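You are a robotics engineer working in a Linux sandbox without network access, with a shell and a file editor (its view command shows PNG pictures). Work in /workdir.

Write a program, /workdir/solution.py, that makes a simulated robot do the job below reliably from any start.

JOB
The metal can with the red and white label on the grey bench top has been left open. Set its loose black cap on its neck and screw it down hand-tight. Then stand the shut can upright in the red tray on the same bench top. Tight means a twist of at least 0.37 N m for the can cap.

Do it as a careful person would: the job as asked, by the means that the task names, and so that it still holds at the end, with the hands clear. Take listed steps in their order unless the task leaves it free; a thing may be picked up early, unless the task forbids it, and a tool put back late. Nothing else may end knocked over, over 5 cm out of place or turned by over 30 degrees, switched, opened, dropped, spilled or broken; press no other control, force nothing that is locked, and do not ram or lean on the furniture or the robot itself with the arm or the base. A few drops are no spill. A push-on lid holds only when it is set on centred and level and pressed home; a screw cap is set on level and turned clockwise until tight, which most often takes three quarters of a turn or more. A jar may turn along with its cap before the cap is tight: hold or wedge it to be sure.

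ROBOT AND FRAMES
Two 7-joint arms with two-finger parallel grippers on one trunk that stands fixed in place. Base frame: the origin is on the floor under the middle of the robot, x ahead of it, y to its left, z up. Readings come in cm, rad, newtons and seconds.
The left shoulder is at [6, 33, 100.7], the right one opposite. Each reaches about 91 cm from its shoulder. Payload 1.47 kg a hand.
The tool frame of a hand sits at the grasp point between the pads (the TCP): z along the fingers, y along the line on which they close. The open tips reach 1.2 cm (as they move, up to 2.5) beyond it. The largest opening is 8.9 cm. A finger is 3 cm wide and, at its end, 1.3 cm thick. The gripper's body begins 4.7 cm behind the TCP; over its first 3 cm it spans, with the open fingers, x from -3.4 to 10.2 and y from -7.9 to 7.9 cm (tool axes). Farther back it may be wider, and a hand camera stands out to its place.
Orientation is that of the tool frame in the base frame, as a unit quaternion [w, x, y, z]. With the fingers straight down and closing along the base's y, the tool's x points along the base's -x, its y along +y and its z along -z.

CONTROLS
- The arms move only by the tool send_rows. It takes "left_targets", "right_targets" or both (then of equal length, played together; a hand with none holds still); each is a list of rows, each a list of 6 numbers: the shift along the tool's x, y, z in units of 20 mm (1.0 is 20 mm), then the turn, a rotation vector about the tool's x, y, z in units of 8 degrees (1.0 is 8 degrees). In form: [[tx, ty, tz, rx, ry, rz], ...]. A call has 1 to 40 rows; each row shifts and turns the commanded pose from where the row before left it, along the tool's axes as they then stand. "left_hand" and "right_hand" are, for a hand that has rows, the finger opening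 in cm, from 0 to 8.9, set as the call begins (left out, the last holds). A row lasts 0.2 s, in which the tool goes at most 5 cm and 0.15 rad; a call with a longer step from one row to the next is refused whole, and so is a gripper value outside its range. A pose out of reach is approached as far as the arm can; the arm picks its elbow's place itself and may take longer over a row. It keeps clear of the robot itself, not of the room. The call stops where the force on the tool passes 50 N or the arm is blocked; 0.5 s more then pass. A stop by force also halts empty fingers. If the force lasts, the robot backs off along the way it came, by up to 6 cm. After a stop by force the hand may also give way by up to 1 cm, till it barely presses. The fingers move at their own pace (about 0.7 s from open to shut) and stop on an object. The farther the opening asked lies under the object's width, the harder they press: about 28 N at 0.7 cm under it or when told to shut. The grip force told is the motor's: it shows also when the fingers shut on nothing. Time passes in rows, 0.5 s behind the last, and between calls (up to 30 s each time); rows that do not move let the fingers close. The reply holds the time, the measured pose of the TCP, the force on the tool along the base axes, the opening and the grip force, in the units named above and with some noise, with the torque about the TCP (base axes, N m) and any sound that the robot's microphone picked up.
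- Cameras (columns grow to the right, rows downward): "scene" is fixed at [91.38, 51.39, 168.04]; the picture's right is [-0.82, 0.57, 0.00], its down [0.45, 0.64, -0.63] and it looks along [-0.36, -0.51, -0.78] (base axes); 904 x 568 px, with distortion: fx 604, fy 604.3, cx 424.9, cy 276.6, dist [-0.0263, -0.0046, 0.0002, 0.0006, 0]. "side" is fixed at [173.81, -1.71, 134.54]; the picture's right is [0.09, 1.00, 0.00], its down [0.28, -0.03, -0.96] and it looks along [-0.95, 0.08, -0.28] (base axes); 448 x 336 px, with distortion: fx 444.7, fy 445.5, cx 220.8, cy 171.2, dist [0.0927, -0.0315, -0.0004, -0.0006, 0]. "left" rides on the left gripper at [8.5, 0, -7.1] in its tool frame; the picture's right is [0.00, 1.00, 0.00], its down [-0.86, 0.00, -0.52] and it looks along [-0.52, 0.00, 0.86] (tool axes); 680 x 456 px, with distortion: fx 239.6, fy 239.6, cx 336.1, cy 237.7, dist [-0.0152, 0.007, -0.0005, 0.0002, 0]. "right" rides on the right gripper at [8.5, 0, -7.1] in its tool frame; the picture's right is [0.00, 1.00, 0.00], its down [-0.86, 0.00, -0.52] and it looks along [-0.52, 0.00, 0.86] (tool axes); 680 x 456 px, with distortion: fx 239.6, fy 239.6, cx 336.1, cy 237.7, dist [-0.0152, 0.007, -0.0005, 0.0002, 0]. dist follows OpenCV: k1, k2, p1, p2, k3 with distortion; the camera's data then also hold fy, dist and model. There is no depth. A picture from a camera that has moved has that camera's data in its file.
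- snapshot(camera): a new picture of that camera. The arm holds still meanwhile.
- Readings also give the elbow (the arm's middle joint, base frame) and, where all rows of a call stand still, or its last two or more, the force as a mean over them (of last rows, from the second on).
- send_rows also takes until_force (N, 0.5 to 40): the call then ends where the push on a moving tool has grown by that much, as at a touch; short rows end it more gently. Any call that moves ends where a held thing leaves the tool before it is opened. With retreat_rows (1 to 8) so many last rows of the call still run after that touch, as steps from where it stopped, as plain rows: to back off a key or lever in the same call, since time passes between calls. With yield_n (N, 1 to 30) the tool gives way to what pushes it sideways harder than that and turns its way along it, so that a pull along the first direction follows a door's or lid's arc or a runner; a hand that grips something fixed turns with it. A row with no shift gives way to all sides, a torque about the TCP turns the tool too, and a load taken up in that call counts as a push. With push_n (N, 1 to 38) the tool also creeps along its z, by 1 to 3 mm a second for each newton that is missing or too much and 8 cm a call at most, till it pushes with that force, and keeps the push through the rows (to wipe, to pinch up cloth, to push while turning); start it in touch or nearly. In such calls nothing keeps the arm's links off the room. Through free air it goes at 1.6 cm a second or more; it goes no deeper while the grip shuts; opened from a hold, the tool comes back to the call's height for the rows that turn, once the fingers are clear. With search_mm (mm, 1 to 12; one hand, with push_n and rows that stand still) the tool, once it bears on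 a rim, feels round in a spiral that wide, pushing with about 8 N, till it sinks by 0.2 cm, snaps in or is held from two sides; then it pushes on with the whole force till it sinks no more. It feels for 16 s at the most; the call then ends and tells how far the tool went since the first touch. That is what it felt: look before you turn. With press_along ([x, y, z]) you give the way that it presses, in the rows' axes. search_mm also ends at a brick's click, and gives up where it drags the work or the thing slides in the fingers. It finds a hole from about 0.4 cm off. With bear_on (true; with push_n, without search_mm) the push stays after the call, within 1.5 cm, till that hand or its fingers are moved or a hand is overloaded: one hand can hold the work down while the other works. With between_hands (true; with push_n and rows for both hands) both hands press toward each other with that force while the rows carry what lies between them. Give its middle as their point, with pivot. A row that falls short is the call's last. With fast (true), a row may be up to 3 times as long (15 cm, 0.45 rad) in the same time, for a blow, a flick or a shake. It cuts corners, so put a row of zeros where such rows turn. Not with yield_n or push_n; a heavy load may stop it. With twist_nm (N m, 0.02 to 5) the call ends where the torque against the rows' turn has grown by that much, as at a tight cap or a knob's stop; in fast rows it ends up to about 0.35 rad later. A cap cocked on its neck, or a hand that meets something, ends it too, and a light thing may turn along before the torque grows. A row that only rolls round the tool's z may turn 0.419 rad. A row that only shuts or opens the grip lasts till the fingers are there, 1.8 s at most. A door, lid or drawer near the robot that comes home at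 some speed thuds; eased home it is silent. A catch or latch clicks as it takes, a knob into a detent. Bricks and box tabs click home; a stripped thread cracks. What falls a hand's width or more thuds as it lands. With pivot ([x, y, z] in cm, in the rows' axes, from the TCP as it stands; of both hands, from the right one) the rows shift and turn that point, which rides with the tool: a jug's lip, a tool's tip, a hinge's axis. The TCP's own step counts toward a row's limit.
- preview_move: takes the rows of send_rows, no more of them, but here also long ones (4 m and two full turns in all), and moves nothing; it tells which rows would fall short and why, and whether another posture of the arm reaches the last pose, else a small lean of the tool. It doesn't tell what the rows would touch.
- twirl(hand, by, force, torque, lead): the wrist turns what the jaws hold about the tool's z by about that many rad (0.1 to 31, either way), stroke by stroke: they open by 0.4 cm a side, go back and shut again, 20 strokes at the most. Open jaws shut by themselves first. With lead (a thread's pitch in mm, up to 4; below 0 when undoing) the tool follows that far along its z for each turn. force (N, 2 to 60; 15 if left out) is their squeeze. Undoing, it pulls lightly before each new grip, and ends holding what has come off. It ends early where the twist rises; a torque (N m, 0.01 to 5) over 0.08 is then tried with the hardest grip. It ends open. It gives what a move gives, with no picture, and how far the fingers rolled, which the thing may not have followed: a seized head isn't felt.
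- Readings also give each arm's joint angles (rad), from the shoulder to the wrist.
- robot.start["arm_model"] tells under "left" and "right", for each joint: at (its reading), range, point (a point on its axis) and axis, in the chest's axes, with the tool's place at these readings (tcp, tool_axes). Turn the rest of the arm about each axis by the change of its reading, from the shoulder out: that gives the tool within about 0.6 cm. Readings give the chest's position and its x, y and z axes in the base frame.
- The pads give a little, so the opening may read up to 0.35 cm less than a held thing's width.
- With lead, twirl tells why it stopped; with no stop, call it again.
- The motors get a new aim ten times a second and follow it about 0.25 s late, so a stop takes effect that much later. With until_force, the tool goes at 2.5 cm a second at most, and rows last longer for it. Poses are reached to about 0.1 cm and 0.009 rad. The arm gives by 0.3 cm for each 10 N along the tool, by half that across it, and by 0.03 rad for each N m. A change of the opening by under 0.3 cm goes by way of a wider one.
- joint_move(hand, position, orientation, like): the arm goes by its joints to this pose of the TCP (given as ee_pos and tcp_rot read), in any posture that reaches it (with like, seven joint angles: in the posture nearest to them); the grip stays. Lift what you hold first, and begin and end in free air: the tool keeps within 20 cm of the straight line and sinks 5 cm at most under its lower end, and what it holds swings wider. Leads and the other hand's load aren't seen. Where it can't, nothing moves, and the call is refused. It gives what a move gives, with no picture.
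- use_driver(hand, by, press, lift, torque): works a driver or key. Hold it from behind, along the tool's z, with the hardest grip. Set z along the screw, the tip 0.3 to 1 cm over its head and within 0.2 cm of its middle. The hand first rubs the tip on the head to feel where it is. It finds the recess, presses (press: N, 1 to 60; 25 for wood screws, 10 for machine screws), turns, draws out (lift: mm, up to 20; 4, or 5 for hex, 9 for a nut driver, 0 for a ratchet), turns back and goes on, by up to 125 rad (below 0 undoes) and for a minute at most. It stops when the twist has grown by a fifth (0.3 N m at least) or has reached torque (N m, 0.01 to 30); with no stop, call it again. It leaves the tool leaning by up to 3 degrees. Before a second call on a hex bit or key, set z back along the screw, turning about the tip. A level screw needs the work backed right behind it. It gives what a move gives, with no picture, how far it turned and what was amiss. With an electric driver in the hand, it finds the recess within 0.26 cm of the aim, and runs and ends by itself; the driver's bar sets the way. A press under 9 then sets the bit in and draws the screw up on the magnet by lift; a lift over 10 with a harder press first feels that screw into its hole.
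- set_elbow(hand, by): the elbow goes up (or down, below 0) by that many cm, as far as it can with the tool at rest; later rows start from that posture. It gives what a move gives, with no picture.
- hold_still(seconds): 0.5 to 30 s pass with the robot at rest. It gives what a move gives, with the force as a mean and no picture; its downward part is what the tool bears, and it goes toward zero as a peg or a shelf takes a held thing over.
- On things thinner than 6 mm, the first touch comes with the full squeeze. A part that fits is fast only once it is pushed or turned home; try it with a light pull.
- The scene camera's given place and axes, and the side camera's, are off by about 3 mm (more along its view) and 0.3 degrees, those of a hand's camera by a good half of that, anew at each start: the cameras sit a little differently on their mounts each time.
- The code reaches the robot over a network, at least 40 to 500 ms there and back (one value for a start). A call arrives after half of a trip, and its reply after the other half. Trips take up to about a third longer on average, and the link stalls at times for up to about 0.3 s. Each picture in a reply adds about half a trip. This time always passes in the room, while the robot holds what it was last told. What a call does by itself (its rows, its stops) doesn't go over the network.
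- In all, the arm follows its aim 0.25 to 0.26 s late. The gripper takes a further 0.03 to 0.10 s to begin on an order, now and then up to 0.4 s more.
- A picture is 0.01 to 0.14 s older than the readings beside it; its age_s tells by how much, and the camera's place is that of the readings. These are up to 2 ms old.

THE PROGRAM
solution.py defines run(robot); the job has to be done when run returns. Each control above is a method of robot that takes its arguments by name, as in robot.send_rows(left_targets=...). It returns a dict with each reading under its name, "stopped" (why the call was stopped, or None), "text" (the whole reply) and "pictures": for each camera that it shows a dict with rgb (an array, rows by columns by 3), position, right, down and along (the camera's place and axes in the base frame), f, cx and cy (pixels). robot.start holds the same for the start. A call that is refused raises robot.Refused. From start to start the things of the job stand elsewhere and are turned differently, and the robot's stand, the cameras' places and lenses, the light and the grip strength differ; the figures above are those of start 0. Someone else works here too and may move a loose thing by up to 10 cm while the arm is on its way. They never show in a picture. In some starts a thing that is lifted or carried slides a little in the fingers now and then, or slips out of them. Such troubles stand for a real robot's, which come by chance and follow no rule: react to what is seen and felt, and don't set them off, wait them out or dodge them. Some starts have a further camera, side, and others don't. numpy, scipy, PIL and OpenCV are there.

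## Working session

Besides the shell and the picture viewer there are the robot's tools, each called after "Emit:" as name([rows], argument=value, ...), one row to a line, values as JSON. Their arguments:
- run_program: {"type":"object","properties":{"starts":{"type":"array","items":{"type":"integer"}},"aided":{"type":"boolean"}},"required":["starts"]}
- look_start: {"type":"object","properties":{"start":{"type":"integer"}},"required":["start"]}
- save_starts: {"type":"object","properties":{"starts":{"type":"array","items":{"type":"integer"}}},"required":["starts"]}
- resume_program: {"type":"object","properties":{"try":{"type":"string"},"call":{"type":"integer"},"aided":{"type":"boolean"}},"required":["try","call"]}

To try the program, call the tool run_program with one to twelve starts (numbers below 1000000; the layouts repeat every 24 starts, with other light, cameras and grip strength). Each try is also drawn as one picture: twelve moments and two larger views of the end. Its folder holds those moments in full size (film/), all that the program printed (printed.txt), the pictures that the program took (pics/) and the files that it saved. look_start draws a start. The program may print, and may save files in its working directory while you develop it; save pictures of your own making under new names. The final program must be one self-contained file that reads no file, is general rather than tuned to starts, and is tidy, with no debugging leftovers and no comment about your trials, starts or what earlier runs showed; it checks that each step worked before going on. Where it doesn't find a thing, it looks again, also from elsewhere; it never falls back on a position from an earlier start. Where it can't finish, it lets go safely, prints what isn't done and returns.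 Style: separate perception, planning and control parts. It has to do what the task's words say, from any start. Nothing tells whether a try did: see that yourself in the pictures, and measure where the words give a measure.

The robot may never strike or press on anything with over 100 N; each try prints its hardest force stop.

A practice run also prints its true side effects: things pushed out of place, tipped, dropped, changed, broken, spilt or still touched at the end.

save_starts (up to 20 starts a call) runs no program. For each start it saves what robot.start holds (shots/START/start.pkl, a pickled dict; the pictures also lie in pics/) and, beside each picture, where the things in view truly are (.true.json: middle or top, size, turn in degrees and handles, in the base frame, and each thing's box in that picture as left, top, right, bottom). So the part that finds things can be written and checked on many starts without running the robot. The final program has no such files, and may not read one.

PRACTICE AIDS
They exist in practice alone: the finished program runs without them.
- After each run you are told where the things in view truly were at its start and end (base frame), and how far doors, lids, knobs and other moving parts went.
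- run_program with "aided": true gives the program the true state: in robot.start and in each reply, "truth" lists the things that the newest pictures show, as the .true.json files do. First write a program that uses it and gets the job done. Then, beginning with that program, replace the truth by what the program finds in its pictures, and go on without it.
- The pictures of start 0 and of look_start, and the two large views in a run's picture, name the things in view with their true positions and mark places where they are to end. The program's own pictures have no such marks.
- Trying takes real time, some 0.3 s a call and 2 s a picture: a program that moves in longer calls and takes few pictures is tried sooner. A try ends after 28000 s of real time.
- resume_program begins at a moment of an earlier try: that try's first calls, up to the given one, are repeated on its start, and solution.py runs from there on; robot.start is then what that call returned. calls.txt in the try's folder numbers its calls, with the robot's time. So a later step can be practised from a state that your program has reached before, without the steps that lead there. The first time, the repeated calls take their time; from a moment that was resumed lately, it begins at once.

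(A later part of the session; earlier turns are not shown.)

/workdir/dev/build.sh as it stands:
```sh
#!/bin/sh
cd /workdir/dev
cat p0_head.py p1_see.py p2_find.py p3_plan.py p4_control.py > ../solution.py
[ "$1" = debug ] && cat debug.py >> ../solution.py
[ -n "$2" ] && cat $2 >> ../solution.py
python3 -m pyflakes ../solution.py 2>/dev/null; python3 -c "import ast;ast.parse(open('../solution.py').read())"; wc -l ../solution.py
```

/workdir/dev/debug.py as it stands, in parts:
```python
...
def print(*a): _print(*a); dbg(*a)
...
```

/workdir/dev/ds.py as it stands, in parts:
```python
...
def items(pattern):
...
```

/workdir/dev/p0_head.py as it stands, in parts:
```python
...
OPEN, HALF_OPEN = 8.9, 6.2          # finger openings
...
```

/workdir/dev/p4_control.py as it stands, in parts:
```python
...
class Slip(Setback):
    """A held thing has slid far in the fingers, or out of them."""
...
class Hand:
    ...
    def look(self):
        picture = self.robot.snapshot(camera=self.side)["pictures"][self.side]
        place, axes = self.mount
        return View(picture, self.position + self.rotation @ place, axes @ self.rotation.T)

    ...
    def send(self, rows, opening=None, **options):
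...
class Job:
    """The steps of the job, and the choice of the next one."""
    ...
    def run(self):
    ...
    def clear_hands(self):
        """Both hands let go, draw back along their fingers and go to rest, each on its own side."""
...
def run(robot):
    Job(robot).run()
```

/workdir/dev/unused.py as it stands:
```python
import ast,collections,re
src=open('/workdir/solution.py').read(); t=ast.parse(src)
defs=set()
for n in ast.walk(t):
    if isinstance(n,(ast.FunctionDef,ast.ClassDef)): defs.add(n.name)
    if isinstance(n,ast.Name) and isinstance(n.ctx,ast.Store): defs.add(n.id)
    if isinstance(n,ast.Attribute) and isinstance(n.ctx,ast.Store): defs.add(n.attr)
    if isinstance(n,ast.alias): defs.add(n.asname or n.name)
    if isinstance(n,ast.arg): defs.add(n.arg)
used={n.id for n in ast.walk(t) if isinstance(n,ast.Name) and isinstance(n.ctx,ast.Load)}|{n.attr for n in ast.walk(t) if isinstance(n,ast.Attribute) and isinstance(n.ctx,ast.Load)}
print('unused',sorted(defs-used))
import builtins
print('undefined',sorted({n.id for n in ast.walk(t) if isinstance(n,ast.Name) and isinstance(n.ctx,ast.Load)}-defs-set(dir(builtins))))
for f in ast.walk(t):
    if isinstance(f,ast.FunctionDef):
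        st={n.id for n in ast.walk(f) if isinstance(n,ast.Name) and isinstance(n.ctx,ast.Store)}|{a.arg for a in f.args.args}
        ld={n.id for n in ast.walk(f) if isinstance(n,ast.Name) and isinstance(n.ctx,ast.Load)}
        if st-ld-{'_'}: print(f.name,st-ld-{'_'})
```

Emit:
run_program(starts=[345,346,347,348,349,350], aided=true)

```text
start 345: the program ran to its end; ended at 419 s after 202 calls; force stops 0; side effects: none; picture: runs/037_start345/film.png
truly, at the start (base frame, cm): empty cement can middle [82.6, -13.9, 88.4], turned 92.0 degrees; red parts tray middle [73.5, 30.3, 84.2], turned -21.0 degrees
truly, at the end (base frame, cm): empty cement can middle [73.4, 30.3, 88.8], turned 84.0 degrees; red parts tray middle [73.5, 30.3, 84.2], turned -21.0 degrees; can cap middle [73.4, 30.3, 96.8], turned -2.0 degrees
truly, parts that move: left out button slides from 0 (shut) to 4 (open) mm: -0 at the start, -0 to -0 on the way, -0 at the end; enabling button slides from 0 (shut) to 4 (open) mm: -0 at the start, -0 to -0 on the way, -0 at the end; mode switch turns from 0 (shut) to 60 (open) degrees: 0 at the start, 0 to 0 on the way, 0 at the end
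fake move can [3.93 0.79 0.  ]
Setback: the can is no longer where it was
fake move can [-0.51  2.79  0.  ]
Setback: the can is no longer where it was
Setback: fake: not screwed
The cap is tightened to 0.65 N m.
Done: the can is shut tight and stands in the tray.

start 346: the program ran to its end; ended at 427 s after 217 calls; force stops 0; side effects: none; picture: runs/037_start346/film.png
truly, at the start (base frame, cm): empty cement can middle [73.4, -10.2, 88.4], turned -84.0 degrees; red parts tray middle [70.0, 6.5, 84.2], turned 8.0 degrees
truly, at the end (base frame, cm): empty cement can middle [69.9, 6.4, 88.8], turned -80.0 degrees; red parts tray middle [70.0, 6.5, 84.2], turned 8.0 degrees; can cap middle [69.9, 6.4, 96.8], turned 11.0 degrees
truly, parts that move: left out button slides from 0 (shut) to 4 (open) mm: -0 at the start, -0 to -0 on the way, -0 at the end; left in button slides from 0 (shut) to 4 (open) mm: -0 at the start, -0 to -0 on the way, -0 at the end; right out button slides from 0 (shut) to 4 (open) mm: -0 at the start, -0 to -0 on the way, -0 at the end; right in button slides from 0 (shut) to 4 (open) mm: -0 at the start, -0 to -0 on the way, -0 at the end
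fake move can [-0.4   2.69  0.  ]
fake move can [3.82 0.73 0.  ]
Setback: the can is no longer where it was
Setback: fake: not screwed
The cap is tightened to 0.66 N m.
Done: the can is shut tight and stands in the tray.

start 347: the program ran to its end; ended at 452 s after 212 calls; force stops 0; side effects: none; picture: runs/037_start347/film.png
truly, at the start (base frame, cm): empty cement can middle [70.3, -10.2, 88.4], turned 180.0 degrees; red parts tray middle [70.4, 23.0, 84.2], turned 70.0 degrees
truly, at the end (base frame, cm): empty cement can middle [70.3, 23.0, 88.8], turned -180.0 degrees; red parts tray middle [70.4, 23.0, 84.2], turned 70.0 degrees; can cap middle [70.3, 23.0, 96.8], turned 5.0 degrees
truly, parts that move: left out button slides from 0 (shut) to 4 (open) mm: -0 at the start, -0 to -0 on the way, -0 at the end; enabling button slides from 0 (shut) to 4 (open) mm: -0 at the start, -0 to -0 on the way, -0 at the end; mode switch turns from 0 (shut) to 60 (open) degrees: 0 at the start, 0 to 0 on the way, 0 at the end
fake move can [-4.06 -0.23  0.  ]
Setback: the can is no longer where it was
fake move can [-3.14  2.45  0.  ]
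Setback: the can is no longer where it was
Setback: fake: not screwed
The cap is tightened to 0.65 N m.
Done: the can is shut tight and stands in the tray.

start 348: the program ran to its end; ended at 513 s after 278 calls; force stops 0; side effects: none; picture: runs/037_start348/film.png
truly, at the start (base frame, cm): empty cement can middle [83.6, -0.6, 88.4], turned 136.0 degrees; red parts tray middle [71.0, 47.4, 84.2], turned -54.0 degrees
truly, at the end (base frame, cm): empty cement can middle [71.1, 47.5, 88.8], turned 134.0 degrees; red parts tray middle [71.0, 47.4, 84.2], turned -54.0 degrees; can cap middle [71.1, 47.5, 96.8], turned 25.0 degrees
truly, parts that move: left out button slides from 0 (shut) to 4 (open) mm: -0 at the start, -0 to -0 on the way, -0 at the end; enabling button slides from 0 (shut) to 4 (open) mm: -0 at the start, -0 to -0 on the way, -0 at the end; mode switch turns from 0 (shut) to 60 (open) degrees: 0 at the start, 0 to 0 on the way, 0 at the end
fake move can [ 1.36 -2.    0.  ]
Setback: the can is no longer where it was
fake move can [-3.52  0.09  0.  ]
Setback: the can is no longer where it was
Setback: fake: not screwed
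The cap is tightened to 0.62 N m.
Setback: what the left hand held has slipped
Done: the can is shut tight and stands in the tray.

start 349: the program ran to its end; ended at 395 s after 208 calls; force stops 0; side effects: none; picture: runs/037_start349/film.png
truly, at the start (base frame, cm): empty cement can middle [66.8, 3.0, 88.4], turned 38.0 degrees; red parts tray middle [72.8, 29.7, 84.2], turned 80.0 degrees
truly, at the end (base frame, cm): empty cement can middle [72.5, 29.8, 88.8], turned 36.0 degrees; red parts tray middle [72.8, 29.7, 84.2], turned 80.0 degrees; can cap middle [72.5, 29.8, 96.8], turned 2.0 degrees
truly, parts that move: left out button slides from 0 (shut) to 4 (open) mm: -0 at the start, -0 to -0 on the way, -0 at the end; enabling button slides from 0 (shut) to 4 (open) mm: -0 at the start, -0 to -0 on the way, -0 at the end; mode switch turns from 0 (shut) to 60 (open) degrees: 0 at the start, 0 to 0 on the way, 0 at the end
fake move can [2.06 1.42 0.  ]
Setback: the can is no longer where it was
fake move cap [-1.53  3.39  0.  ]
Setback: fake: not screwed
The cap is tightened to 0.67 N m.
Done: the can is shut tight and stands in the tray.

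start 350: the program ran to its end; ended at 466 s after 237 calls; force stops 0; side effects: none; picture: runs/037_start350/film.png
truly, at the start (base frame, cm): empty cement can middle [79.8, 9.1, 88.4], turned 151.0 degrees; red parts tray middle [67.0, 30.9, 84.2], turned -78.0 degrees
truly, at the end (base frame, cm): empty cement can middle [67.0, 30.9, 88.8], turned 149.0 degrees; red parts tray middle [67.0, 30.9, 84.2], turned -78.0 degrees; can cap middle [67.0, 30.9, 96.8], turned 6.0 degrees
truly, parts that move: left out button slides from 0 (shut) to 4 (open) mm: -0 at the start, -0 to -0 on the way, -0 at the end; enabling button slides from 0 (shut) to 4 (open) mm: -0 at the start, -0 to -0 on the way, -0 at the end; mode switch turns from 0 (shut) to 60 (open) degrees: 0 at the start, 0 to 0 on the way, 0 at the end
fake move can [-2.02 -2.62  0.  ]
Setback: the can is no longer where it was
fake move cap [0.44 3.16 0.  ]
Setback: the cap is no longer where it was
Setback: fake: not screwed
The cap is tightened to 0.62 N m.
Done: the can is shut tight and stands in the tray.
```

```bash
cd /workdir/dev && ./build.sh && python3 unused.py; awk 'length>108' ../solution.py; grep -n -i "truth\|debug\|open(\|pickle\|start [0-9]\|trial\|earlier run" ../solution.py; diff final_v1.py ../solution.py
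```

```text
1363 ../solution.py
unused ['_', '__init__']
undefined ['refusal', 'setback']
free_place_for_can {'self'}
341:def looks_open(view, foot):
386,387c386,390
<     clues = sightings((view, disc - looks.disc_height * UP) for view in views
<                       for disc in dark_discs(view, looks.disc_radius, floor + looks.disc_height, near))
---
>     def guesses(view):
>         discs = dark_discs(view, looks.disc_radius, floor + looks.disc_height, near)
>         return [np.append(place[:2], floor) for place in discs + ([] if near is None else [near])]
> 
>     clues = sightings((view, guess) for view in views for guess in guesses(view))
398,399c401,402
<                              [0.3, 0.3, 0.01], (8, 5, 3, 2))
<     return foot if support.mean() > 0.45 else None
---
>                              [0.3, 0.3, 0.05], (8, 5, 3, 2))
>     return np.append(foot[:2], guess[2]) if support.mean() > 0.6 else None
413a417,427
> def shut_can_hangs_low(view, expected):
>     """Tells, by the size of its cap, if the can in the hand is lower than its expected place."""
>     def top_outline(foot, _):
>         return shut_can_outlines(foot, view)[:1]
> 
>     fits = [fit_body([view], top_outline, expected - sink * UP, [0.5] * 3, (20, 10, 5, 3))
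>             for sink in np.arange(0.0, 8.0, 1.5)]
>     foot, support = max(fits, key=lambda fit: fit[1].mean())
>     return support.mean() < 0.45 or foot[2] < expected[2] - 1.5
> 
> 
696c710
<     TRAY_LIFT, BESIDE_TRAY = TRAY_HEIGHT + 2.5, 22.0
---
>     TRAY_LIFT, BESIDE_TRAY = TRAY_HEIGHT + 3.5, 22.0
1059c1073,1074
<             self.move(goal.shifted(up=-0.5), step=0.5, until_force=3)
---
>             if self.width > 1.0:
>                 self.move(goal.shifted(up=-0.5), step=0.5, until_force=3)
1200,1208c1215,1222
<         back, can = self.planner.CAN_APPROACH, scene.can
<         lookouts = [(back + 4, 0.3 * grasp.lean - 13), (back, 0)]
<         way = [grasp.pose(can, *at) for at in lookouts] + [grasp.pose(can), *onward]
<         hand = self.line_up(grasp.side, *way)
<         for at in lookouts:
<             hand.go(grasp.pose(can, *at), opening=OPEN)
<             view = hand.look()
<             can = required(refine_can_from_side(view, can, shut=scene.cap is None),
<                            "the can is no longer where it was")
---
>         back, can, shut = self.planner.CAN_APPROACH, scene.can, scene.cap is None
>         lookout = grasp.pose(can, back + 4, up=0.3 * grasp.lean - 13)
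>         hand = self.line_up(grasp.side, lookout, grasp.pose(can, back), grasp.pose(can), *onward)
>         hand.go(lookout, opening=OPEN)
>         can = self.confirm(hand.look(), SHUT_CAN if shut else OPEN_CAN, can, "can")
>         hand.go(grasp.pose(can, back))
>         view = hand.look()
>         can = required(refine_can_from_side(view, can, shut), "the can is no longer where it was")
1221a1236,1237
>         over_wall = lift > TRAY_HEIGHT
>         step = 2.5 if over_wall else 1.5
1223,1224c1239,1243
<             for pose in (grasp.pose(can, up=lift), over_goal):
<                 hand.go(pose, within=0.7, step=2.5 if lift > TRAY_HEIGHT else 1.5)
---
>             hand.go(grasp.pose(can, up=lift), within=0.7, step=step)
>             lifted = can + hand.position - hand.taken_at.position
>             if over_wall and scene.cap is None and shut_can_hangs_low(hand.look(), lifted):
>                 raise Slip("the can has slid down in the fingers")
>             hand.go(over_goal, within=0.7, step=step)
```

Emit:
run_program(starts=[408,409,410,411,412,413,414,415,416,417,418,419], aided=false)

```text
start 408: the program ran to its end; ended at 399 s after 195 calls; force stops 0; side effects: none; picture: runs/038_start408/film.png
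truly, at the start (base frame, cm): empty cement can middle [78.3, -5.5, 88.4], turned -178.0 degrees; red parts tray middle [73.1, 27.4, 84.2], turned 119.0 degrees; can cap middle [72.0, -20.0, 80.8], turned -90.0 degrees
truly, at the end (base frame, cm): empty cement can middle [72.9, 27.7, 88.8], turned -156.0 degrees; red parts tray middle [73.1, 27.4, 84.2], turned 119.0 degrees; can cap middle [72.9, 27.7, 96.8], turned 25.0 degrees
truly, parts that move: left out button slides from 0 (shut) to 4 (open) mm: -0 at the start, -0 to -0 on the way, -0 at the end; enabling button slides from 0 (shut) to 4 (open) mm: -0 at the start, -0 to -0 on the way, -0 at the end; mode switch turns from 0 (shut) to 60 (open) degrees: 0 at the start, 0 to 0 on the way, 0 at the end
The cap is tightened to 0.62 N m.
Setback: what the left hand held has slipped
Done: the can is shut tight and stands in the tray.

start 409: the program ran to its end; ended at 262 s after 120 calls; force stops 0; side effects: none; picture: runs/038_start409/film.png
truly, at the start (base frame, cm): empty cement can middle [58.4, -11.5, 88.4], turned -2.0 degrees; red parts tray middle [65.3, 37.9, 84.2], turned -22.0 degrees
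truly, at the end (base frame, cm): empty cement can middle [65.2, 37.9, 88.8], turned -10.0 degrees; red parts tray middle [65.3, 37.9, 84.2], turned -22.0 degrees; can cap middle [65.2, 37.9, 96.8], turned 2.0 degrees
truly, parts that move: left out button slides from 0 (shut) to 4 (open) mm: -0 at the start, -0 to -0 on the way, -0 at the end; enabling button slides from 0 (shut) to 4 (open) mm: -0 at the start, -0 to -0 on the way, -0 at the end; mode switch turns from 0 (shut) to 60 (open) degrees: 0 at the start, 0 to 0 on the way, 0 at the end
The cap is tightened to 0.62 N m.
Done: the can is shut tight and stands in the tray.

start 410: the program ran to its end; ended at 296 s after 143 calls; force stops 0; side effects: none; picture: runs/038_start410/film.png
truly, at the start (base frame, cm): empty cement can middle [75.6, -1.4, 88.4], turned -69.0 degrees; red parts tray middle [71.0, 28.3, 84.2], turned -109.0 degrees
truly, at the end (base frame, cm): empty cement can middle [70.9, 28.4, 88.8], turned -70.0 degrees; red parts tray middle [71.0, 28.3, 84.2], turned -109.0 degrees; can cap middle [70.9, 28.4, 96.8], turned 4.0 degrees
truly, parts that move: left out button slides from 0 (shut) to 4 (open) mm: -0 at the start, -0 to -0 on the way, -0 at the end; enabling button slides from 0 (shut) to 4 (open) mm: -0 at the start, -0 to -0 on the way, -0 at the end; mode switch turns from 0 (shut) to 60 (open) degrees: 0 at the start, 0 to 0 on the way, 0 at the end
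The cap is tightened to 0.68 N m.
Done: the can is shut tight and stands in the tray.

start 411: the program ran to its end; ended at 290 s after 141 calls; force stops 0; side effects: none; picture: runs/038_start411/film.png
truly, at the start (base frame, cm): empty cement can middle [77.1, 9.1, 88.4], turned -177.0 degrees; red parts tray middle [67.7, 29.2, 84.2], turned -89.0 degrees
truly, at the end (base frame, cm): empty cement can middle [67.8, 29.5, 88.8], turned -172.0 degrees; red parts tray middle [67.7, 29.2, 84.2], turned -89.0 degrees; can cap middle [67.8, 29.5, 96.8], turned 11.0 degrees
truly, parts that move: left out button slides from 0 (shut) to 4 (open) mm: -0 at the start, -0 to -0 on the way, -0 at the end; enabling button slides from 0 (shut) to 4 (open) mm: -0 at the start, -0 to -0 on the way, -0 at the end
The cap is tightened to 0.66 N m.
Done: the can is shut tight and stands in the tray.

start 412: the program ran to its end; ended at 306 s after 151 calls; force stops 0; side effects: none; picture: runs/038_start412/film.png
truly, at the start (base frame, cm): empty cement can middle [88.1, -1.5, 88.4], turned -7.0 degrees; red parts tray middle [70.9, 22.6, 84.2], turned -43.0 degrees
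truly, at the end (base frame, cm): empty cement can middle [70.8, 22.4, 88.8], turned -9.0 degrees; red parts tray middle [70.9, 22.6, 84.2], turned -43.0 degrees; can cap middle [70.8, 22.4, 96.8], turned 6.0 degrees
truly, parts that move: left out button slides from 0 (shut) to 4 (open) mm: -0 at the start, -0 to -0 on the way, -0 at the end
The cap is tightened to 0.65 N m.
Done: the can is shut tight and stands in the tray.

start 413: the program ran to its end; ended at 328 s after 141 calls; force stops 0; side effects: none; picture: runs/038_start413/film.png
truly, at the start (base frame, cm): empty cement can middle [71.9, 2.2, 88.4], turned 33.0 degrees; red parts tray middle [72.0, 37.5, 84.2], turned 77.0 degrees; can cap middle [67.0, -20.0, 80.8], turned -90.0 degrees
truly, at the end (base frame, cm): empty cement can middle [71.9, 37.3, 88.8], turned 32.0 degrees; red parts tray middle [72.0, 37.5, 84.2], turned 77.0 degrees; can cap middle [71.9, 37.3, 96.8], turned 7.0 degrees
truly, parts that move: left out button slides from 0 (shut) to 4 (open) mm: -0 at the start, -0 to -0 on the way, -0 at the end; enabling button slides from 0 (shut) to 4 (open) mm: -0 at the start, -0 to -0 on the way, -0 at the end; mode switch turns from 0 (shut) to 60 (open) degrees: 0 at the start, 0 to 0 on the way, 0 at the end
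The cap is tightened to 0.65 N m.
Done: the can is shut tight and stands in the tray.

start 414: the program ran to its end; ended at 298 s after 152 calls; force stops 0; side effects: none; picture: runs/038_start414/film.png
truly, at the start (base frame, cm): empty cement can middle [81.4, -7.7, 88.4], turned 77.0 degrees; red parts tray middle [66.1, 33.0, 84.2], turned 35.0 degrees
truly, at the end (base frame, cm): empty cement can middle [66.0, 33.1, 88.8], turned 80.0 degrees; red parts tray middle [66.1, 33.0, 84.2], turned 35.0 degrees; can cap middle [66.0, 33.1, 96.8], turned 9.0 degrees
truly, parts that move: left out button slides from 0 (shut) to 4 (open) mm: -0 at the start, -0 to -0 on the way, -0 at the end; enabling button slides from 0 (shut) to 4 (open) mm: -0 at the start, -0 to -0 on the way, -0 at the end; mode switch turns from 0 (shut) to 60 (open) degrees: 0 at the start, 0 to 0 on the way, 0 at the end
The cap is tightened to 0.61 N m.
Done: the can is shut tight and stands in the tray.

start 415: the program ran to its end; ended at 314 s after 146 calls; force stops 0; side effects: none; picture: runs/038_start415/film.png
truly, at the start (base frame, cm): empty cement can middle [73.7, -5.6, 88.4], turned -4.0 degrees; red parts tray middle [71.4, 38.2, 84.2], turned -15.0 degrees
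truly, at the end (base frame, cm): empty cement can middle [71.4, 38.6, 88.8], turned -9.0 degrees; red parts tray middle [71.4, 38.2, 84.2], turned -15.0 degrees; can cap middle [71.4, 38.6, 96.8], turned 2.0 degrees
truly, parts that move: left out button slides from 0 (shut) to 4 (open) mm: -0 at the start, -0 to -0 on the way, -0 at the end; enabling button slides from 0 (shut) to 4 (open) mm: -0 at the start, -0 to -0 on the way, -0 at the end; mode switch turns from 0 (shut) to 60 (open) degrees: 0 at the start, 0 to 0 on the way, 0 at the end
The cap is tightened to 0.70 N m.
Done: the can is shut tight and stands in the tray.

start 416: the program ran to its end; ended at 328 s after 141 calls; force stops 0; side effects: none; picture: runs/038_start416/film.png
truly, at the start (base frame, cm): empty cement can middle [79.3, -1.1, 88.4], turned 147.0 degrees; red parts tray middle [73.3, 27.8, 84.2], turned 116.0 degrees
truly, at the end (base frame, cm): empty cement can middle [73.5, 27.8, 88.8], turned 146.0 degrees; red parts tray middle [73.3, 27.8, 84.2], turned 116.0 degrees; can cap middle [73.5, 27.8, 96.8], turned -5.0 degrees
truly, parts that move: left out button slides from 0 (shut) to 4 (open) mm: -0 at the start, -0 to -0 on the way, -0 at the end; enabling button slides from 0 (shut) to 4 (open) mm: -0 at the start, -0 to -0 on the way, -0 at the end; mode switch turns from 0 (shut) to 60 (open) degrees: 0 at the start, 0 to 0 on the way, 0 at the end
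The cap is tightened to 0.69 N m.
Done: the can is shut tight and stands in the tray.

start 417: the program ran to its end; ended at 305 s after 140 calls; force stops 0; side effects: none; picture: runs/038_start417/film.png
truly, at the start (base frame, cm): empty cement can middle [82.6, -13.9, 88.4], turned 92.0 degrees; red parts tray middle [73.5, 30.3, 84.2], turned -21.0 degrees
truly, at the end (base frame, cm): empty cement can middle [73.4, 30.5, 88.8], turned 93.0 degrees; red parts tray middle [73.5, 30.3, 84.2], turned -21.0 degrees; can cap middle [73.4, 30.5, 96.8], turned 8.0 degrees
truly, parts that move: left out button slides from 0 (shut) to 4 (open) mm: -0 at the start, -0 to -0 on the way, -0 at the end; enabling button slides from 0 (shut) to 4 (open) mm: -0 at the start, -0 to -0 on the way, -0 at the end; mode switch turns from 0 (shut) to 60 (open) degrees: 0 at the start, 0 to 0 on the way, 0 at the end
The cap is tightened to 0.65 N m.
Done: the can is shut tight and stands in the tray.

start 418: the program ran to its end; ended at 343 s after 174 calls; force stops 0; side effects: none; picture: runs/038_start418/film.png
truly, at the start (base frame, cm): empty cement can middle [73.4, -10.2, 88.4], turned -84.0 degrees; red parts tray middle [70.0, 6.5, 84.2], turned 8.0 degrees
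truly, at the end (base frame, cm): empty cement can middle [70.0, 6.6, 88.8], turned -80.0 degrees; red parts tray middle [70.0, 6.5, 84.2], turned 8.0 degrees; can cap middle [70.0, 6.6, 96.8], turned 9.0 degrees
truly, parts that move: left out button slides from 0 (shut) to 4 (open) mm: -0 at the start, -0 to -0 on the way, -0 at the end; left in button slides from 0 (shut) to 4 (open) mm: -0 at the start, -0 to -0 on the way, -0 at the end; right out button slides from 0 (shut) to 4 (open) mm: -0 at the start, -0 to -0 on the way, -0 at the end; right in button slides from 0 (shut) to 4 (open) mm: -0 at the start, -0 to -0 on the way, -0 at the end
The cap is tightened to 0.68 N m.
Done: the can is shut tight and stands in the tray.

start 419: the program ran to its end; ended at 320 s after 152 calls; force stops 0; side effects: none; picture: runs/038_start419/film.png
truly, at the start (base frame, cm): empty cement can middle [70.3, -10.2, 88.4], turned 180.0 degrees; red parts tray middle [70.4, 23.0, 84.2], turned 70.0 degrees
truly, at the end (base frame, cm): empty cement can middle [70.4, 23.0, 88.8], turned 179.0 degrees; red parts tray middle [70.4, 23.0, 84.2], turned 70.0 degrees; can cap middle [70.4, 23.0, 96.8], turned 6.0 degrees
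truly, parts that move: left out button slides from 0 (shut) to 4 (open) mm: -0 at the start, -0 to -0 on the way, -0 at the end; enabling button slides from 0 (shut) to 4 (open) mm: -0 at the start, -0 to -0 on the way, -0 at the end; mode switch turns from 0 (shut) to 60 (open) degrees: 0 at the start, 0 to 0 on the way, 0 at the end
The cap is tightened to 0.68 N m.
Done: the can is shut tight and stands in the tray.
```

Emit:
run_program(starts=[420,421,422,423,424,425,426,427,428,429,430,431], aided=false)

```text
start 420: the program ran to its end; ended at 363 s after 145 calls; force stops 0; side effects: none; picture: runs/039_start420/film.png
truly, at the start (base frame, cm): empty cement can middle [83.6, -0.6, 88.4], turned 136.0 degrees; red parts tray middle [71.0, 47.4, 84.2], turned -54.0 degrees
truly, at the end (base frame, cm): empty cement can middle [71.1, 47.7, 88.8], turned 140.0 degrees; red parts tray middle [71.0, 47.4, 84.2], turned -54.0 degrees; can cap middle [71.1, 47.7, 96.8], turned 8.0 degrees
truly, parts that move: left out button slides from 0 (shut) to 4 (open) mm: -0 at the start, -0 to -0 on the way, -0 at the end; enabling button slides from 0 (shut) to 4 (open) mm: -0 at the start, -0 to -0 on the way, -0 at the end; mode switch turns from 0 (shut) to 60 (open) degrees: 0 at the start, 0 to 0 on the way, 0 at the end
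The cap is tightened to 0.68 N m.
Done: the can is shut tight and stands in the tray.

start 421: the program ran to its end; ended at 338 s after 140 calls; force stops 0; side effects: none; picture: runs/039_start421/film.png
truly, at the start (base frame, cm): empty cement can middle [66.8, 3.0, 88.4], turned 38.0 degrees; red parts tray middle [72.8, 29.7, 84.2], turned 80.0 degrees
truly, at the end (base frame, cm): empty cement can middle [73.1, 29.6, 88.8], turned 45.0 degrees; red parts tray middle [72.8, 29.7, 84.2], turned 80.0 degrees; can cap middle [73.1, 29.6, 96.8], turned 7.0 degrees
truly, parts that move: left out button slides from 0 (shut) to 4 (open) mm: -0 at the start, -0 to -0 on the way, -0 at the end; enabling button slides from 0 (shut) to 4 (open) mm: -0 at the start, -0 to -0 on the way, -0 at the end; mode switch turns from 0 (shut) to 60 (open) degrees: 0 at the start, 0 to 0 on the way, 0 at the end
The cap is tightened to 0.72 N m.
Done: the can is shut tight and stands in the tray.

start 422: the program ran to its end; ended at 331 s after 140 calls; force stops 0; side effects: none; picture: runs/039_start422/film.png
truly, at the start (base frame, cm): empty cement can middle [79.8, 9.1, 88.4], turned 151.0 degrees; red parts tray middle [67.0, 30.9, 84.2], turned -78.0 degrees
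truly, at the end (base frame, cm): empty cement can middle [67.1, 30.9, 88.8], turned 151.0 degrees; red parts tray middle [67.0, 30.9, 84.2], turned -78.0 degrees; can cap middle [67.1, 30.9, 96.8], turned 5.0 degrees
truly, parts that move: left out button slides from 0 (shut) to 4 (open) mm: -0 at the start, -0 to -0 on the way, -0 at the end; enabling button slides from 0 (shut) to 4 (open) mm: -0 at the start, -0 to -0 on the way, -0 at the end; mode switch turns from 0 (shut) to 60 (open) degrees: 0 at the start, 0 to 0 on the way, 0 at the end
The cap is tightened to 0.64 N m.
Done: the can is shut tight and stands in the tray.

start 423: the program ran to its end; ended at 364 s after 183 calls; force stops 0; side effects: none; picture: runs/039_start423/film.png
truly, at the start (base frame, cm): empty cement can middle [81.8, -9.2, 88.4], turned 41.0 degrees; red parts tray middle [71.6, 40.3, 84.2], turned 15.0 degrees
truly, at the end (base frame, cm): empty cement can middle [71.5, 40.2, 88.8], turned 10.0 degrees; red parts tray middle [71.6, 40.3, 84.2], turned 15.0 degrees; can cap middle [71.5, 40.2, 96.8], turned -5.0 degrees
truly, parts that move: left out button slides from 0 (shut) to 4 (open) mm: -0 at the start, -0 to -0 on the way, -0 at the end; enabling button slides from 0 (shut) to 4 (open) mm: -0 at the start, -0 to -0 on the way, -0 at the end; mode switch turns from 0 (shut) to 60 (open) degrees: 0 at the start, 0 to 0 on the way, 0 at the end
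The cap is tightened to 0.65 N m.
Done: the can is shut tight and stands in the tray.

start 424: the program ran to its end; ended at 324 s after 142 calls; force stops 0; side effects: none; picture: runs/039_start424/film.png
truly, at the start (base frame, cm): empty cement can middle [76.7, -3.3, 88.4], turned 129.0 degrees; red parts tray middle [74.3, 34.0, 84.2], turned 67.0 degrees
truly, at the end (base frame, cm): empty cement can middle [74.0, 33.9, 88.8], turned 128.0 degrees; red parts tray middle [74.3, 34.0, 84.2], turned 67.0 degrees; can cap middle [74.0, 33.9, 96.8], turned 7.0 degrees
truly, parts that move: left out button slides from 0 (shut) to 4 (open) mm: -0 at the start, -0 to -0 on the way, -0 at the end; enabling button slides from 0 (shut) to 4 (open) mm: -0 at the start, -0 to -0 on the way, -0 at the end; mode switch turns from 0 (shut) to 60 (open) degrees: 0 at the start, 0 to 0 on the way, 0 at the end
The cap is tightened to 0.62 N m.
Done: the can is shut tight and stands in the tray.

start 425: the program ran to its end; ended at 368 s after 169 calls; force stops 0; side effects: none; picture: runs/039_start425/film.png
truly, at the start (base frame, cm): empty cement can middle [78.4, -8.7, 88.4], turned -73.0 degrees; red parts tray middle [72.4, 19.6, 84.2], turned -90.0 degrees
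truly, at the end (base frame, cm): empty cement can middle [72.0, 19.2, 88.8], turned -70.0 degrees; red parts tray middle [72.4, 19.6, 84.2], turned -90.0 degrees; can cap middle [72.0, 19.2, 96.8], turned 11.0 degrees
truly, parts that move: left out button slides from 0 (shut) to 4 (open) mm: -0 at the start, -0 to -0 on the way, -0 at the end; enabling button slides from 0 (shut) to 4 (open) mm: -0 at the start, -0 to -0 on the way, -0 at the end
The cap is tightened to 0.65 N m.
Setback: what the right hand held has slipped
Done: the can is shut tight and stands in the tray.

start 426: the program ran to its end; ended at 305 s after 140 calls; force stops 0; side effects: none; picture: runs/039_start426/film.png
truly, at the start (base frame, cm): empty cement can middle [77.5, -6.4, 88.4], turned -7.0 degrees; red parts tray middle [70.8, 30.5, 84.2], turned 23.0 degrees
truly, at the end (base frame, cm): empty cement can middle [70.5, 30.7, 88.8], turned -9.0 degrees; red parts tray middle [70.8, 30.5, 84.2], turned 23.0 degrees; can cap middle [70.5, 30.7, 96.8], turned 5.0 degrees
truly, parts that move: left out button slides from 0 (shut) to 4 (open) mm: -0 at the start, -0 to -0 on the way, -0 at the end; enabling button slides from 0 (shut) to 4 (open) mm: -0 at the start, -0 to -0 on the way, -0 at the end; mode switch turns from 0 (shut) to 60 (open) degrees: 0 at the start, 0 to 0 on the way, 0 at the end
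The cap is tightened to 0.66 N m.
Done: the can is shut tight and stands in the tray.

start 427: the program ran to its end; ended at 341 s after 140 calls; force stops 0; side effects: none; picture: runs/039_start427/film.png
truly, at the start (base frame, cm): empty cement can middle [73.2, -9.8, 88.4], turned -109.0 degrees; red parts tray middle [74.0, 10.7, 84.2], turned -151.0 degrees
truly, at the end (base frame, cm): empty cement can middle [73.9, 10.6, 88.8], turned -108.0 degrees; red parts tray middle [74.0, 10.7, 84.2], turned -151.0 degrees; can cap middle [73.9, 10.6, 96.8], turned 8.0 degrees
truly, parts that move: left out button slides from 0 (shut) to 4 (open) mm: -0 at the start, -0 to -0 on the way, -0 at the end
The cap is tightened to 0.62 N m.
Done: the can is shut tight and stands in the tray.

start 428: the program ran to its end; ended at 303 s after 134 calls; force stops 0; side effects: none; picture: runs/039_start428/film.png
truly, at the start (base frame, cm): empty cement can middle [80.6, 3.9, 88.4], turned -59.0 degrees; red parts tray middle [67.6, 31.8, 84.2], turned -152.0 degrees
truly, at the end (base frame, cm): empty cement can middle [67.5, 31.9, 88.8], turned -60.0 degrees; red parts tray middle [67.6, 31.8, 84.2], turned -152.0 degrees; can cap middle [67.5, 31.9, 96.8], turned 7.0 degrees
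truly, parts that move: left out button slides from 0 (shut) to 4 (open) mm: -0 at the start, -0 to -0 on the way, -0 at the end; enabling button slides from 0 (shut) to 4 (open) mm: -0 at the start, -0 to -0 on the way, -0 at the end; mode switch turns from 0 (shut) to 60 (open) degrees: 0 at the start, 0 to 0 on the way, 0 at the end
The cap is tightened to 0.62 N m.
Done: the can is shut tight and stands in the tray.

start 429: the program ran to its end; ended at 302 s after 146 calls; force stops 0; side effects: none; picture: runs/039_start429/film.png
truly, at the start (base frame, cm): empty cement can middle [83.6, -5.4, 88.4], turned 32.0 degrees; red parts tray middle [70.7, 18.8, 84.2], turned 69.0 degrees
truly, at the end (base frame, cm): empty cement can middle [70.6, 18.9, 88.8], turned 30.0 degrees; red parts tray middle [70.7, 18.8, 84.2], turned 69.0 degrees; can cap middle [70.6, 18.9, 96.8], turned 6.0 degrees
truly, parts that move: left out button slides from 0 (shut) to 4 (open) mm: -0 at the start, -0 to -0 on the way, -0 at the end
The cap is tightened to 0.62 N m.
Done: the can is shut tight and stands in the tray.

start 430: the program ran to its end; ended at 400 s after 163 calls; force stops 0; side effects: none; picture: runs/039_start430/film.png
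truly, at the start (base frame, cm): empty cement can middle [78.1, -7.9, 88.4], turned -88.0 degrees; red parts tray middle [80.8, 11.0, 84.2], turned -102.0 degrees
truly, at the end (base frame, cm): empty cement can middle [71.3, -21.8, 88.4], turned -87.0 degrees; red parts tray middle [80.8, 11.0, 84.2], turned -102.0 degrees
truly, parts that move: left out button slides from 0 (shut) to 4 (open) mm: -0 at the start, -0 to -0 on the way, -0 at the end; right out button slides from 0 (shut) to 4 (open) mm: -0 at the start, -0 to -0 on the way, -0 at the end; left in button slides from 0 (shut) to 4 (open) mm: -0 at the start, -0 to -0 on the way, -0 at the end; right in button slides from 0 (shut) to 4 (open) mm: -0 at the start, -0 to -0 on the way, -0 at the end
Setback: what the right hand held has slipped
Setback: could not find the can, its cap or the tray
Setback: could not find the can, its cap or the tray
Setback: could not find the can, its cap or the tray
Not done: the cap is not screwed tight and the can is not in the tray.

start 431: the program ran to its end; ended at 322 s after 154 calls; force stops 0; side effects: none; picture: runs/039_start431/film.png
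truly, at the start (base frame, cm): empty cement can middle [79.0, -12.1, 88.4], turned -49.0 degrees; red parts tray middle [70.9, 8.2, 84.2], turned -2.0 degrees
truly, at the end (base frame, cm): empty cement can middle [70.8, 8.2, 88.8], turned -43.0 degrees; red parts tray middle [70.9, 8.2, 84.2], turned -2.0 degrees; can cap middle [70.8, 8.2, 96.7], turned 5.0 degrees
truly, parts that move: left out button slides from 0 (shut) to 4 (open) mm: -0 at the start, -0 to -0 on the way, -0 at the end
The cap is tightened to 0.68 N m.
Setback: what the right hand held has slipped
Done: the can is shut tight and stands in the tray.
```

View /workdir/runs/039_start430/film.png

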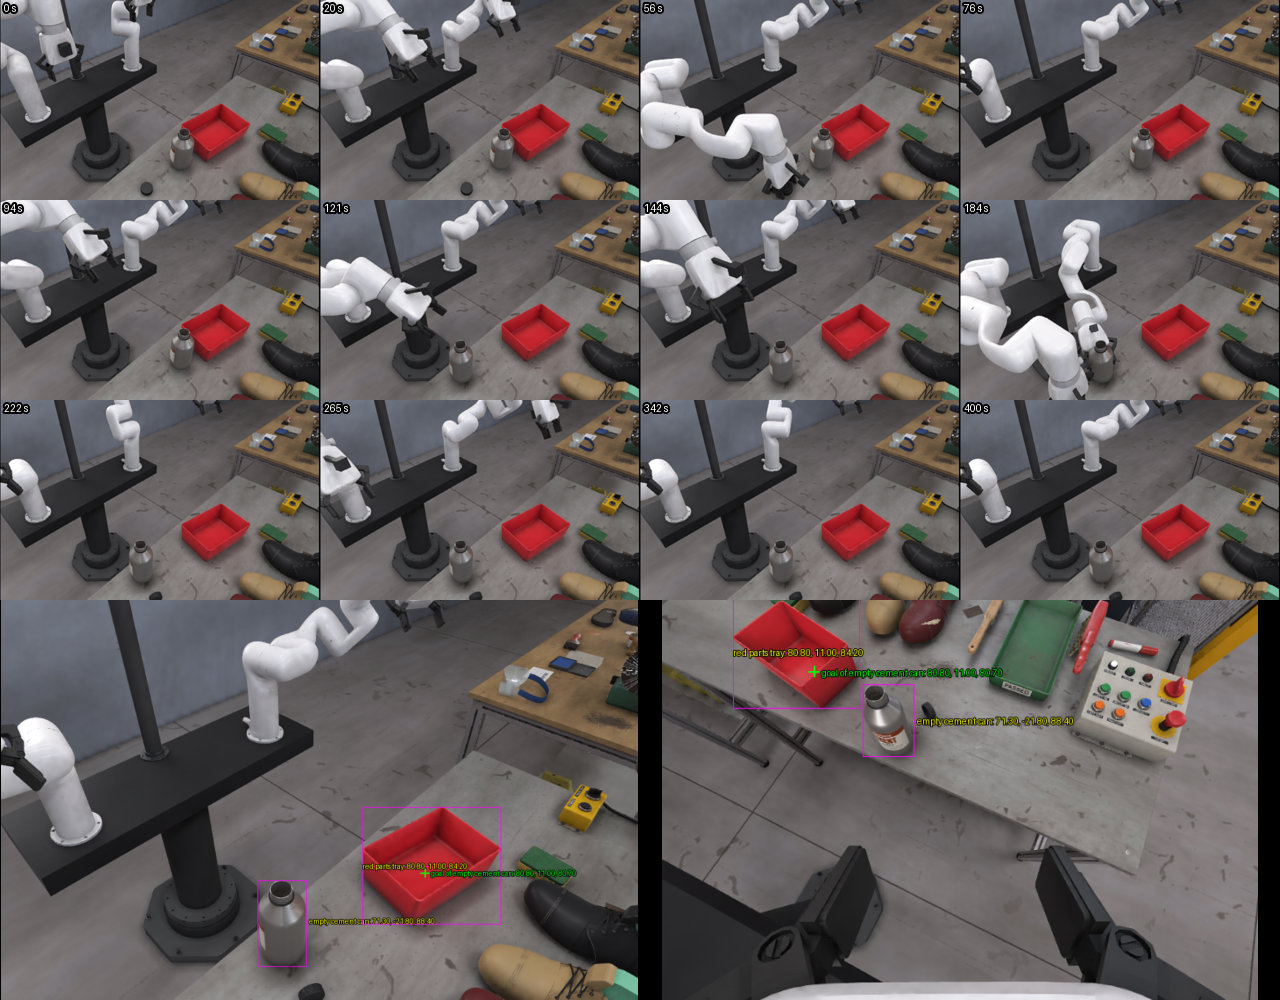

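```bash
cd /workdir/runs/039_start430 && cp solution.py ../../dev/final_v2.py; ls pics | grep png | tr '\n' ' '; sed -n 60,105p calls.txt
```

```text
000_left.png 000_right.png 000_scene.png 000_side.png 010_right.png 011_left.png 015_right.png 016_left.png 022_right.png 025_right.png 049_right.png 050_left.png 056_right.png 059_right.png 081_right.png 082_left.png 086_right.png 087_left.png 093_left.png 096_left.png 104_right.png 106_right.png 109_right.png 133_right.png 134_left.png 137_right.png 138_left.png 142_right.png 143_left.png 148_right.png 149_left.png 157_right.png 158_left.png 162_right.png 163_left.png 166_right.png 167_left.png 171_right.png 172_left.png 180_right.png 181_left.png 184_right.png 185_left.png 189_right.png 190_left.png 193_right.png 194_left.png 60 133.2 s send_rows
61 136.0 s send_rows
62 136.4 s snapshot
63 137.1 s snapshot
64 141.6 s send_rows
65 143.9 s send_rows
66 144.4 s snapshot
67 145.1 s snapshot
68 151.8 s send_rows
69 155.8 s joint_move
70 156.2 s preview_move
71 157.9 s send_rows
72 158.4 s snapshot
73 161.0 s send_rows
74 161.4 s snapshot
75 162.8 s send_rows
76 167.6 s send_rows
77 169.5 s send_rows
78 173.5 s send_rows
79 173.9 s preview_move
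80 175.7 s send_rows
81 176.1 s snapshot
82 180.0 s send_rows
83 180.4 s snapshot
84 184.1 s send_rows
85 184.5 s snapshot
86 187.8 s send_rows
87 189.7 s send_rows
88 190.8 s send_rows
89 193.0 s send_rows
90 196.7 s send_rows
91 198.7 s send_rows
92 200.2 s send_rows
93 201.3 s send_rows
94 205.8 s send_rows
95 207.6 s joint_move
96 209.3 s set_elbow
97 211.1 s send_rows
98 213.3 s send_rows
99 215.6 s send_rows
100 221.4 s send_rows
101 225.8 s joint_move
102 227.6 s set_elbow
103 231.3 s send_rows
104 234.0 s send_rows
105 234.4 s snapshot
```

```bash
cd /workdir/dev && cat > exp19.py <<'EOF'

class Stop(BaseException): pass
def experiment(spy):
    job=Job(spy); rng=np.random.default_rng(int(abs(spy.start['left_ee_pos'][0]*100)))
    go=job.right.go; n=[0]
    def fake_go(*way,**kw):
        h=job.right
        if kw.get('step')==3.5 and h.taken_at:
            rows=h.rows(way,3.5); k=int(rng.integers(3,len(rows)+1))
            h.send(rows[:k]); p=h.position
            h.send(rows[k:k+2]+[h.STILL]*8,opening=HALF_OPEN); spy.hold_still(seconds=3)
            h.taken_at=None; job.clear_hands(); 
            views=[]
            for vp in job.VIEWPOINTS[:2]:
                for side,hand in job.hands.items(): hand.go(vp[side])
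                views+=[hand.look() for hand in job.hands.values()]
            t=spy.known['can cap']; c=spy.known['empty cement can']
            print('DROP row',k,'of',len(rows),'at',p,'->',t['centre'],'tilt',t['tilt'],'can',c['centre'])
            n[0]+=1
            if t['tilt']>20 or n[0]>=3: raise Stop
            raise Slip('fake')
        go(*way,**kw)
    job.right.go=fake_go
    try: job.run()
    except Stop: pass
EOF
./build.sh debug exp19.py
```

```text
1448 ../solution.py
```

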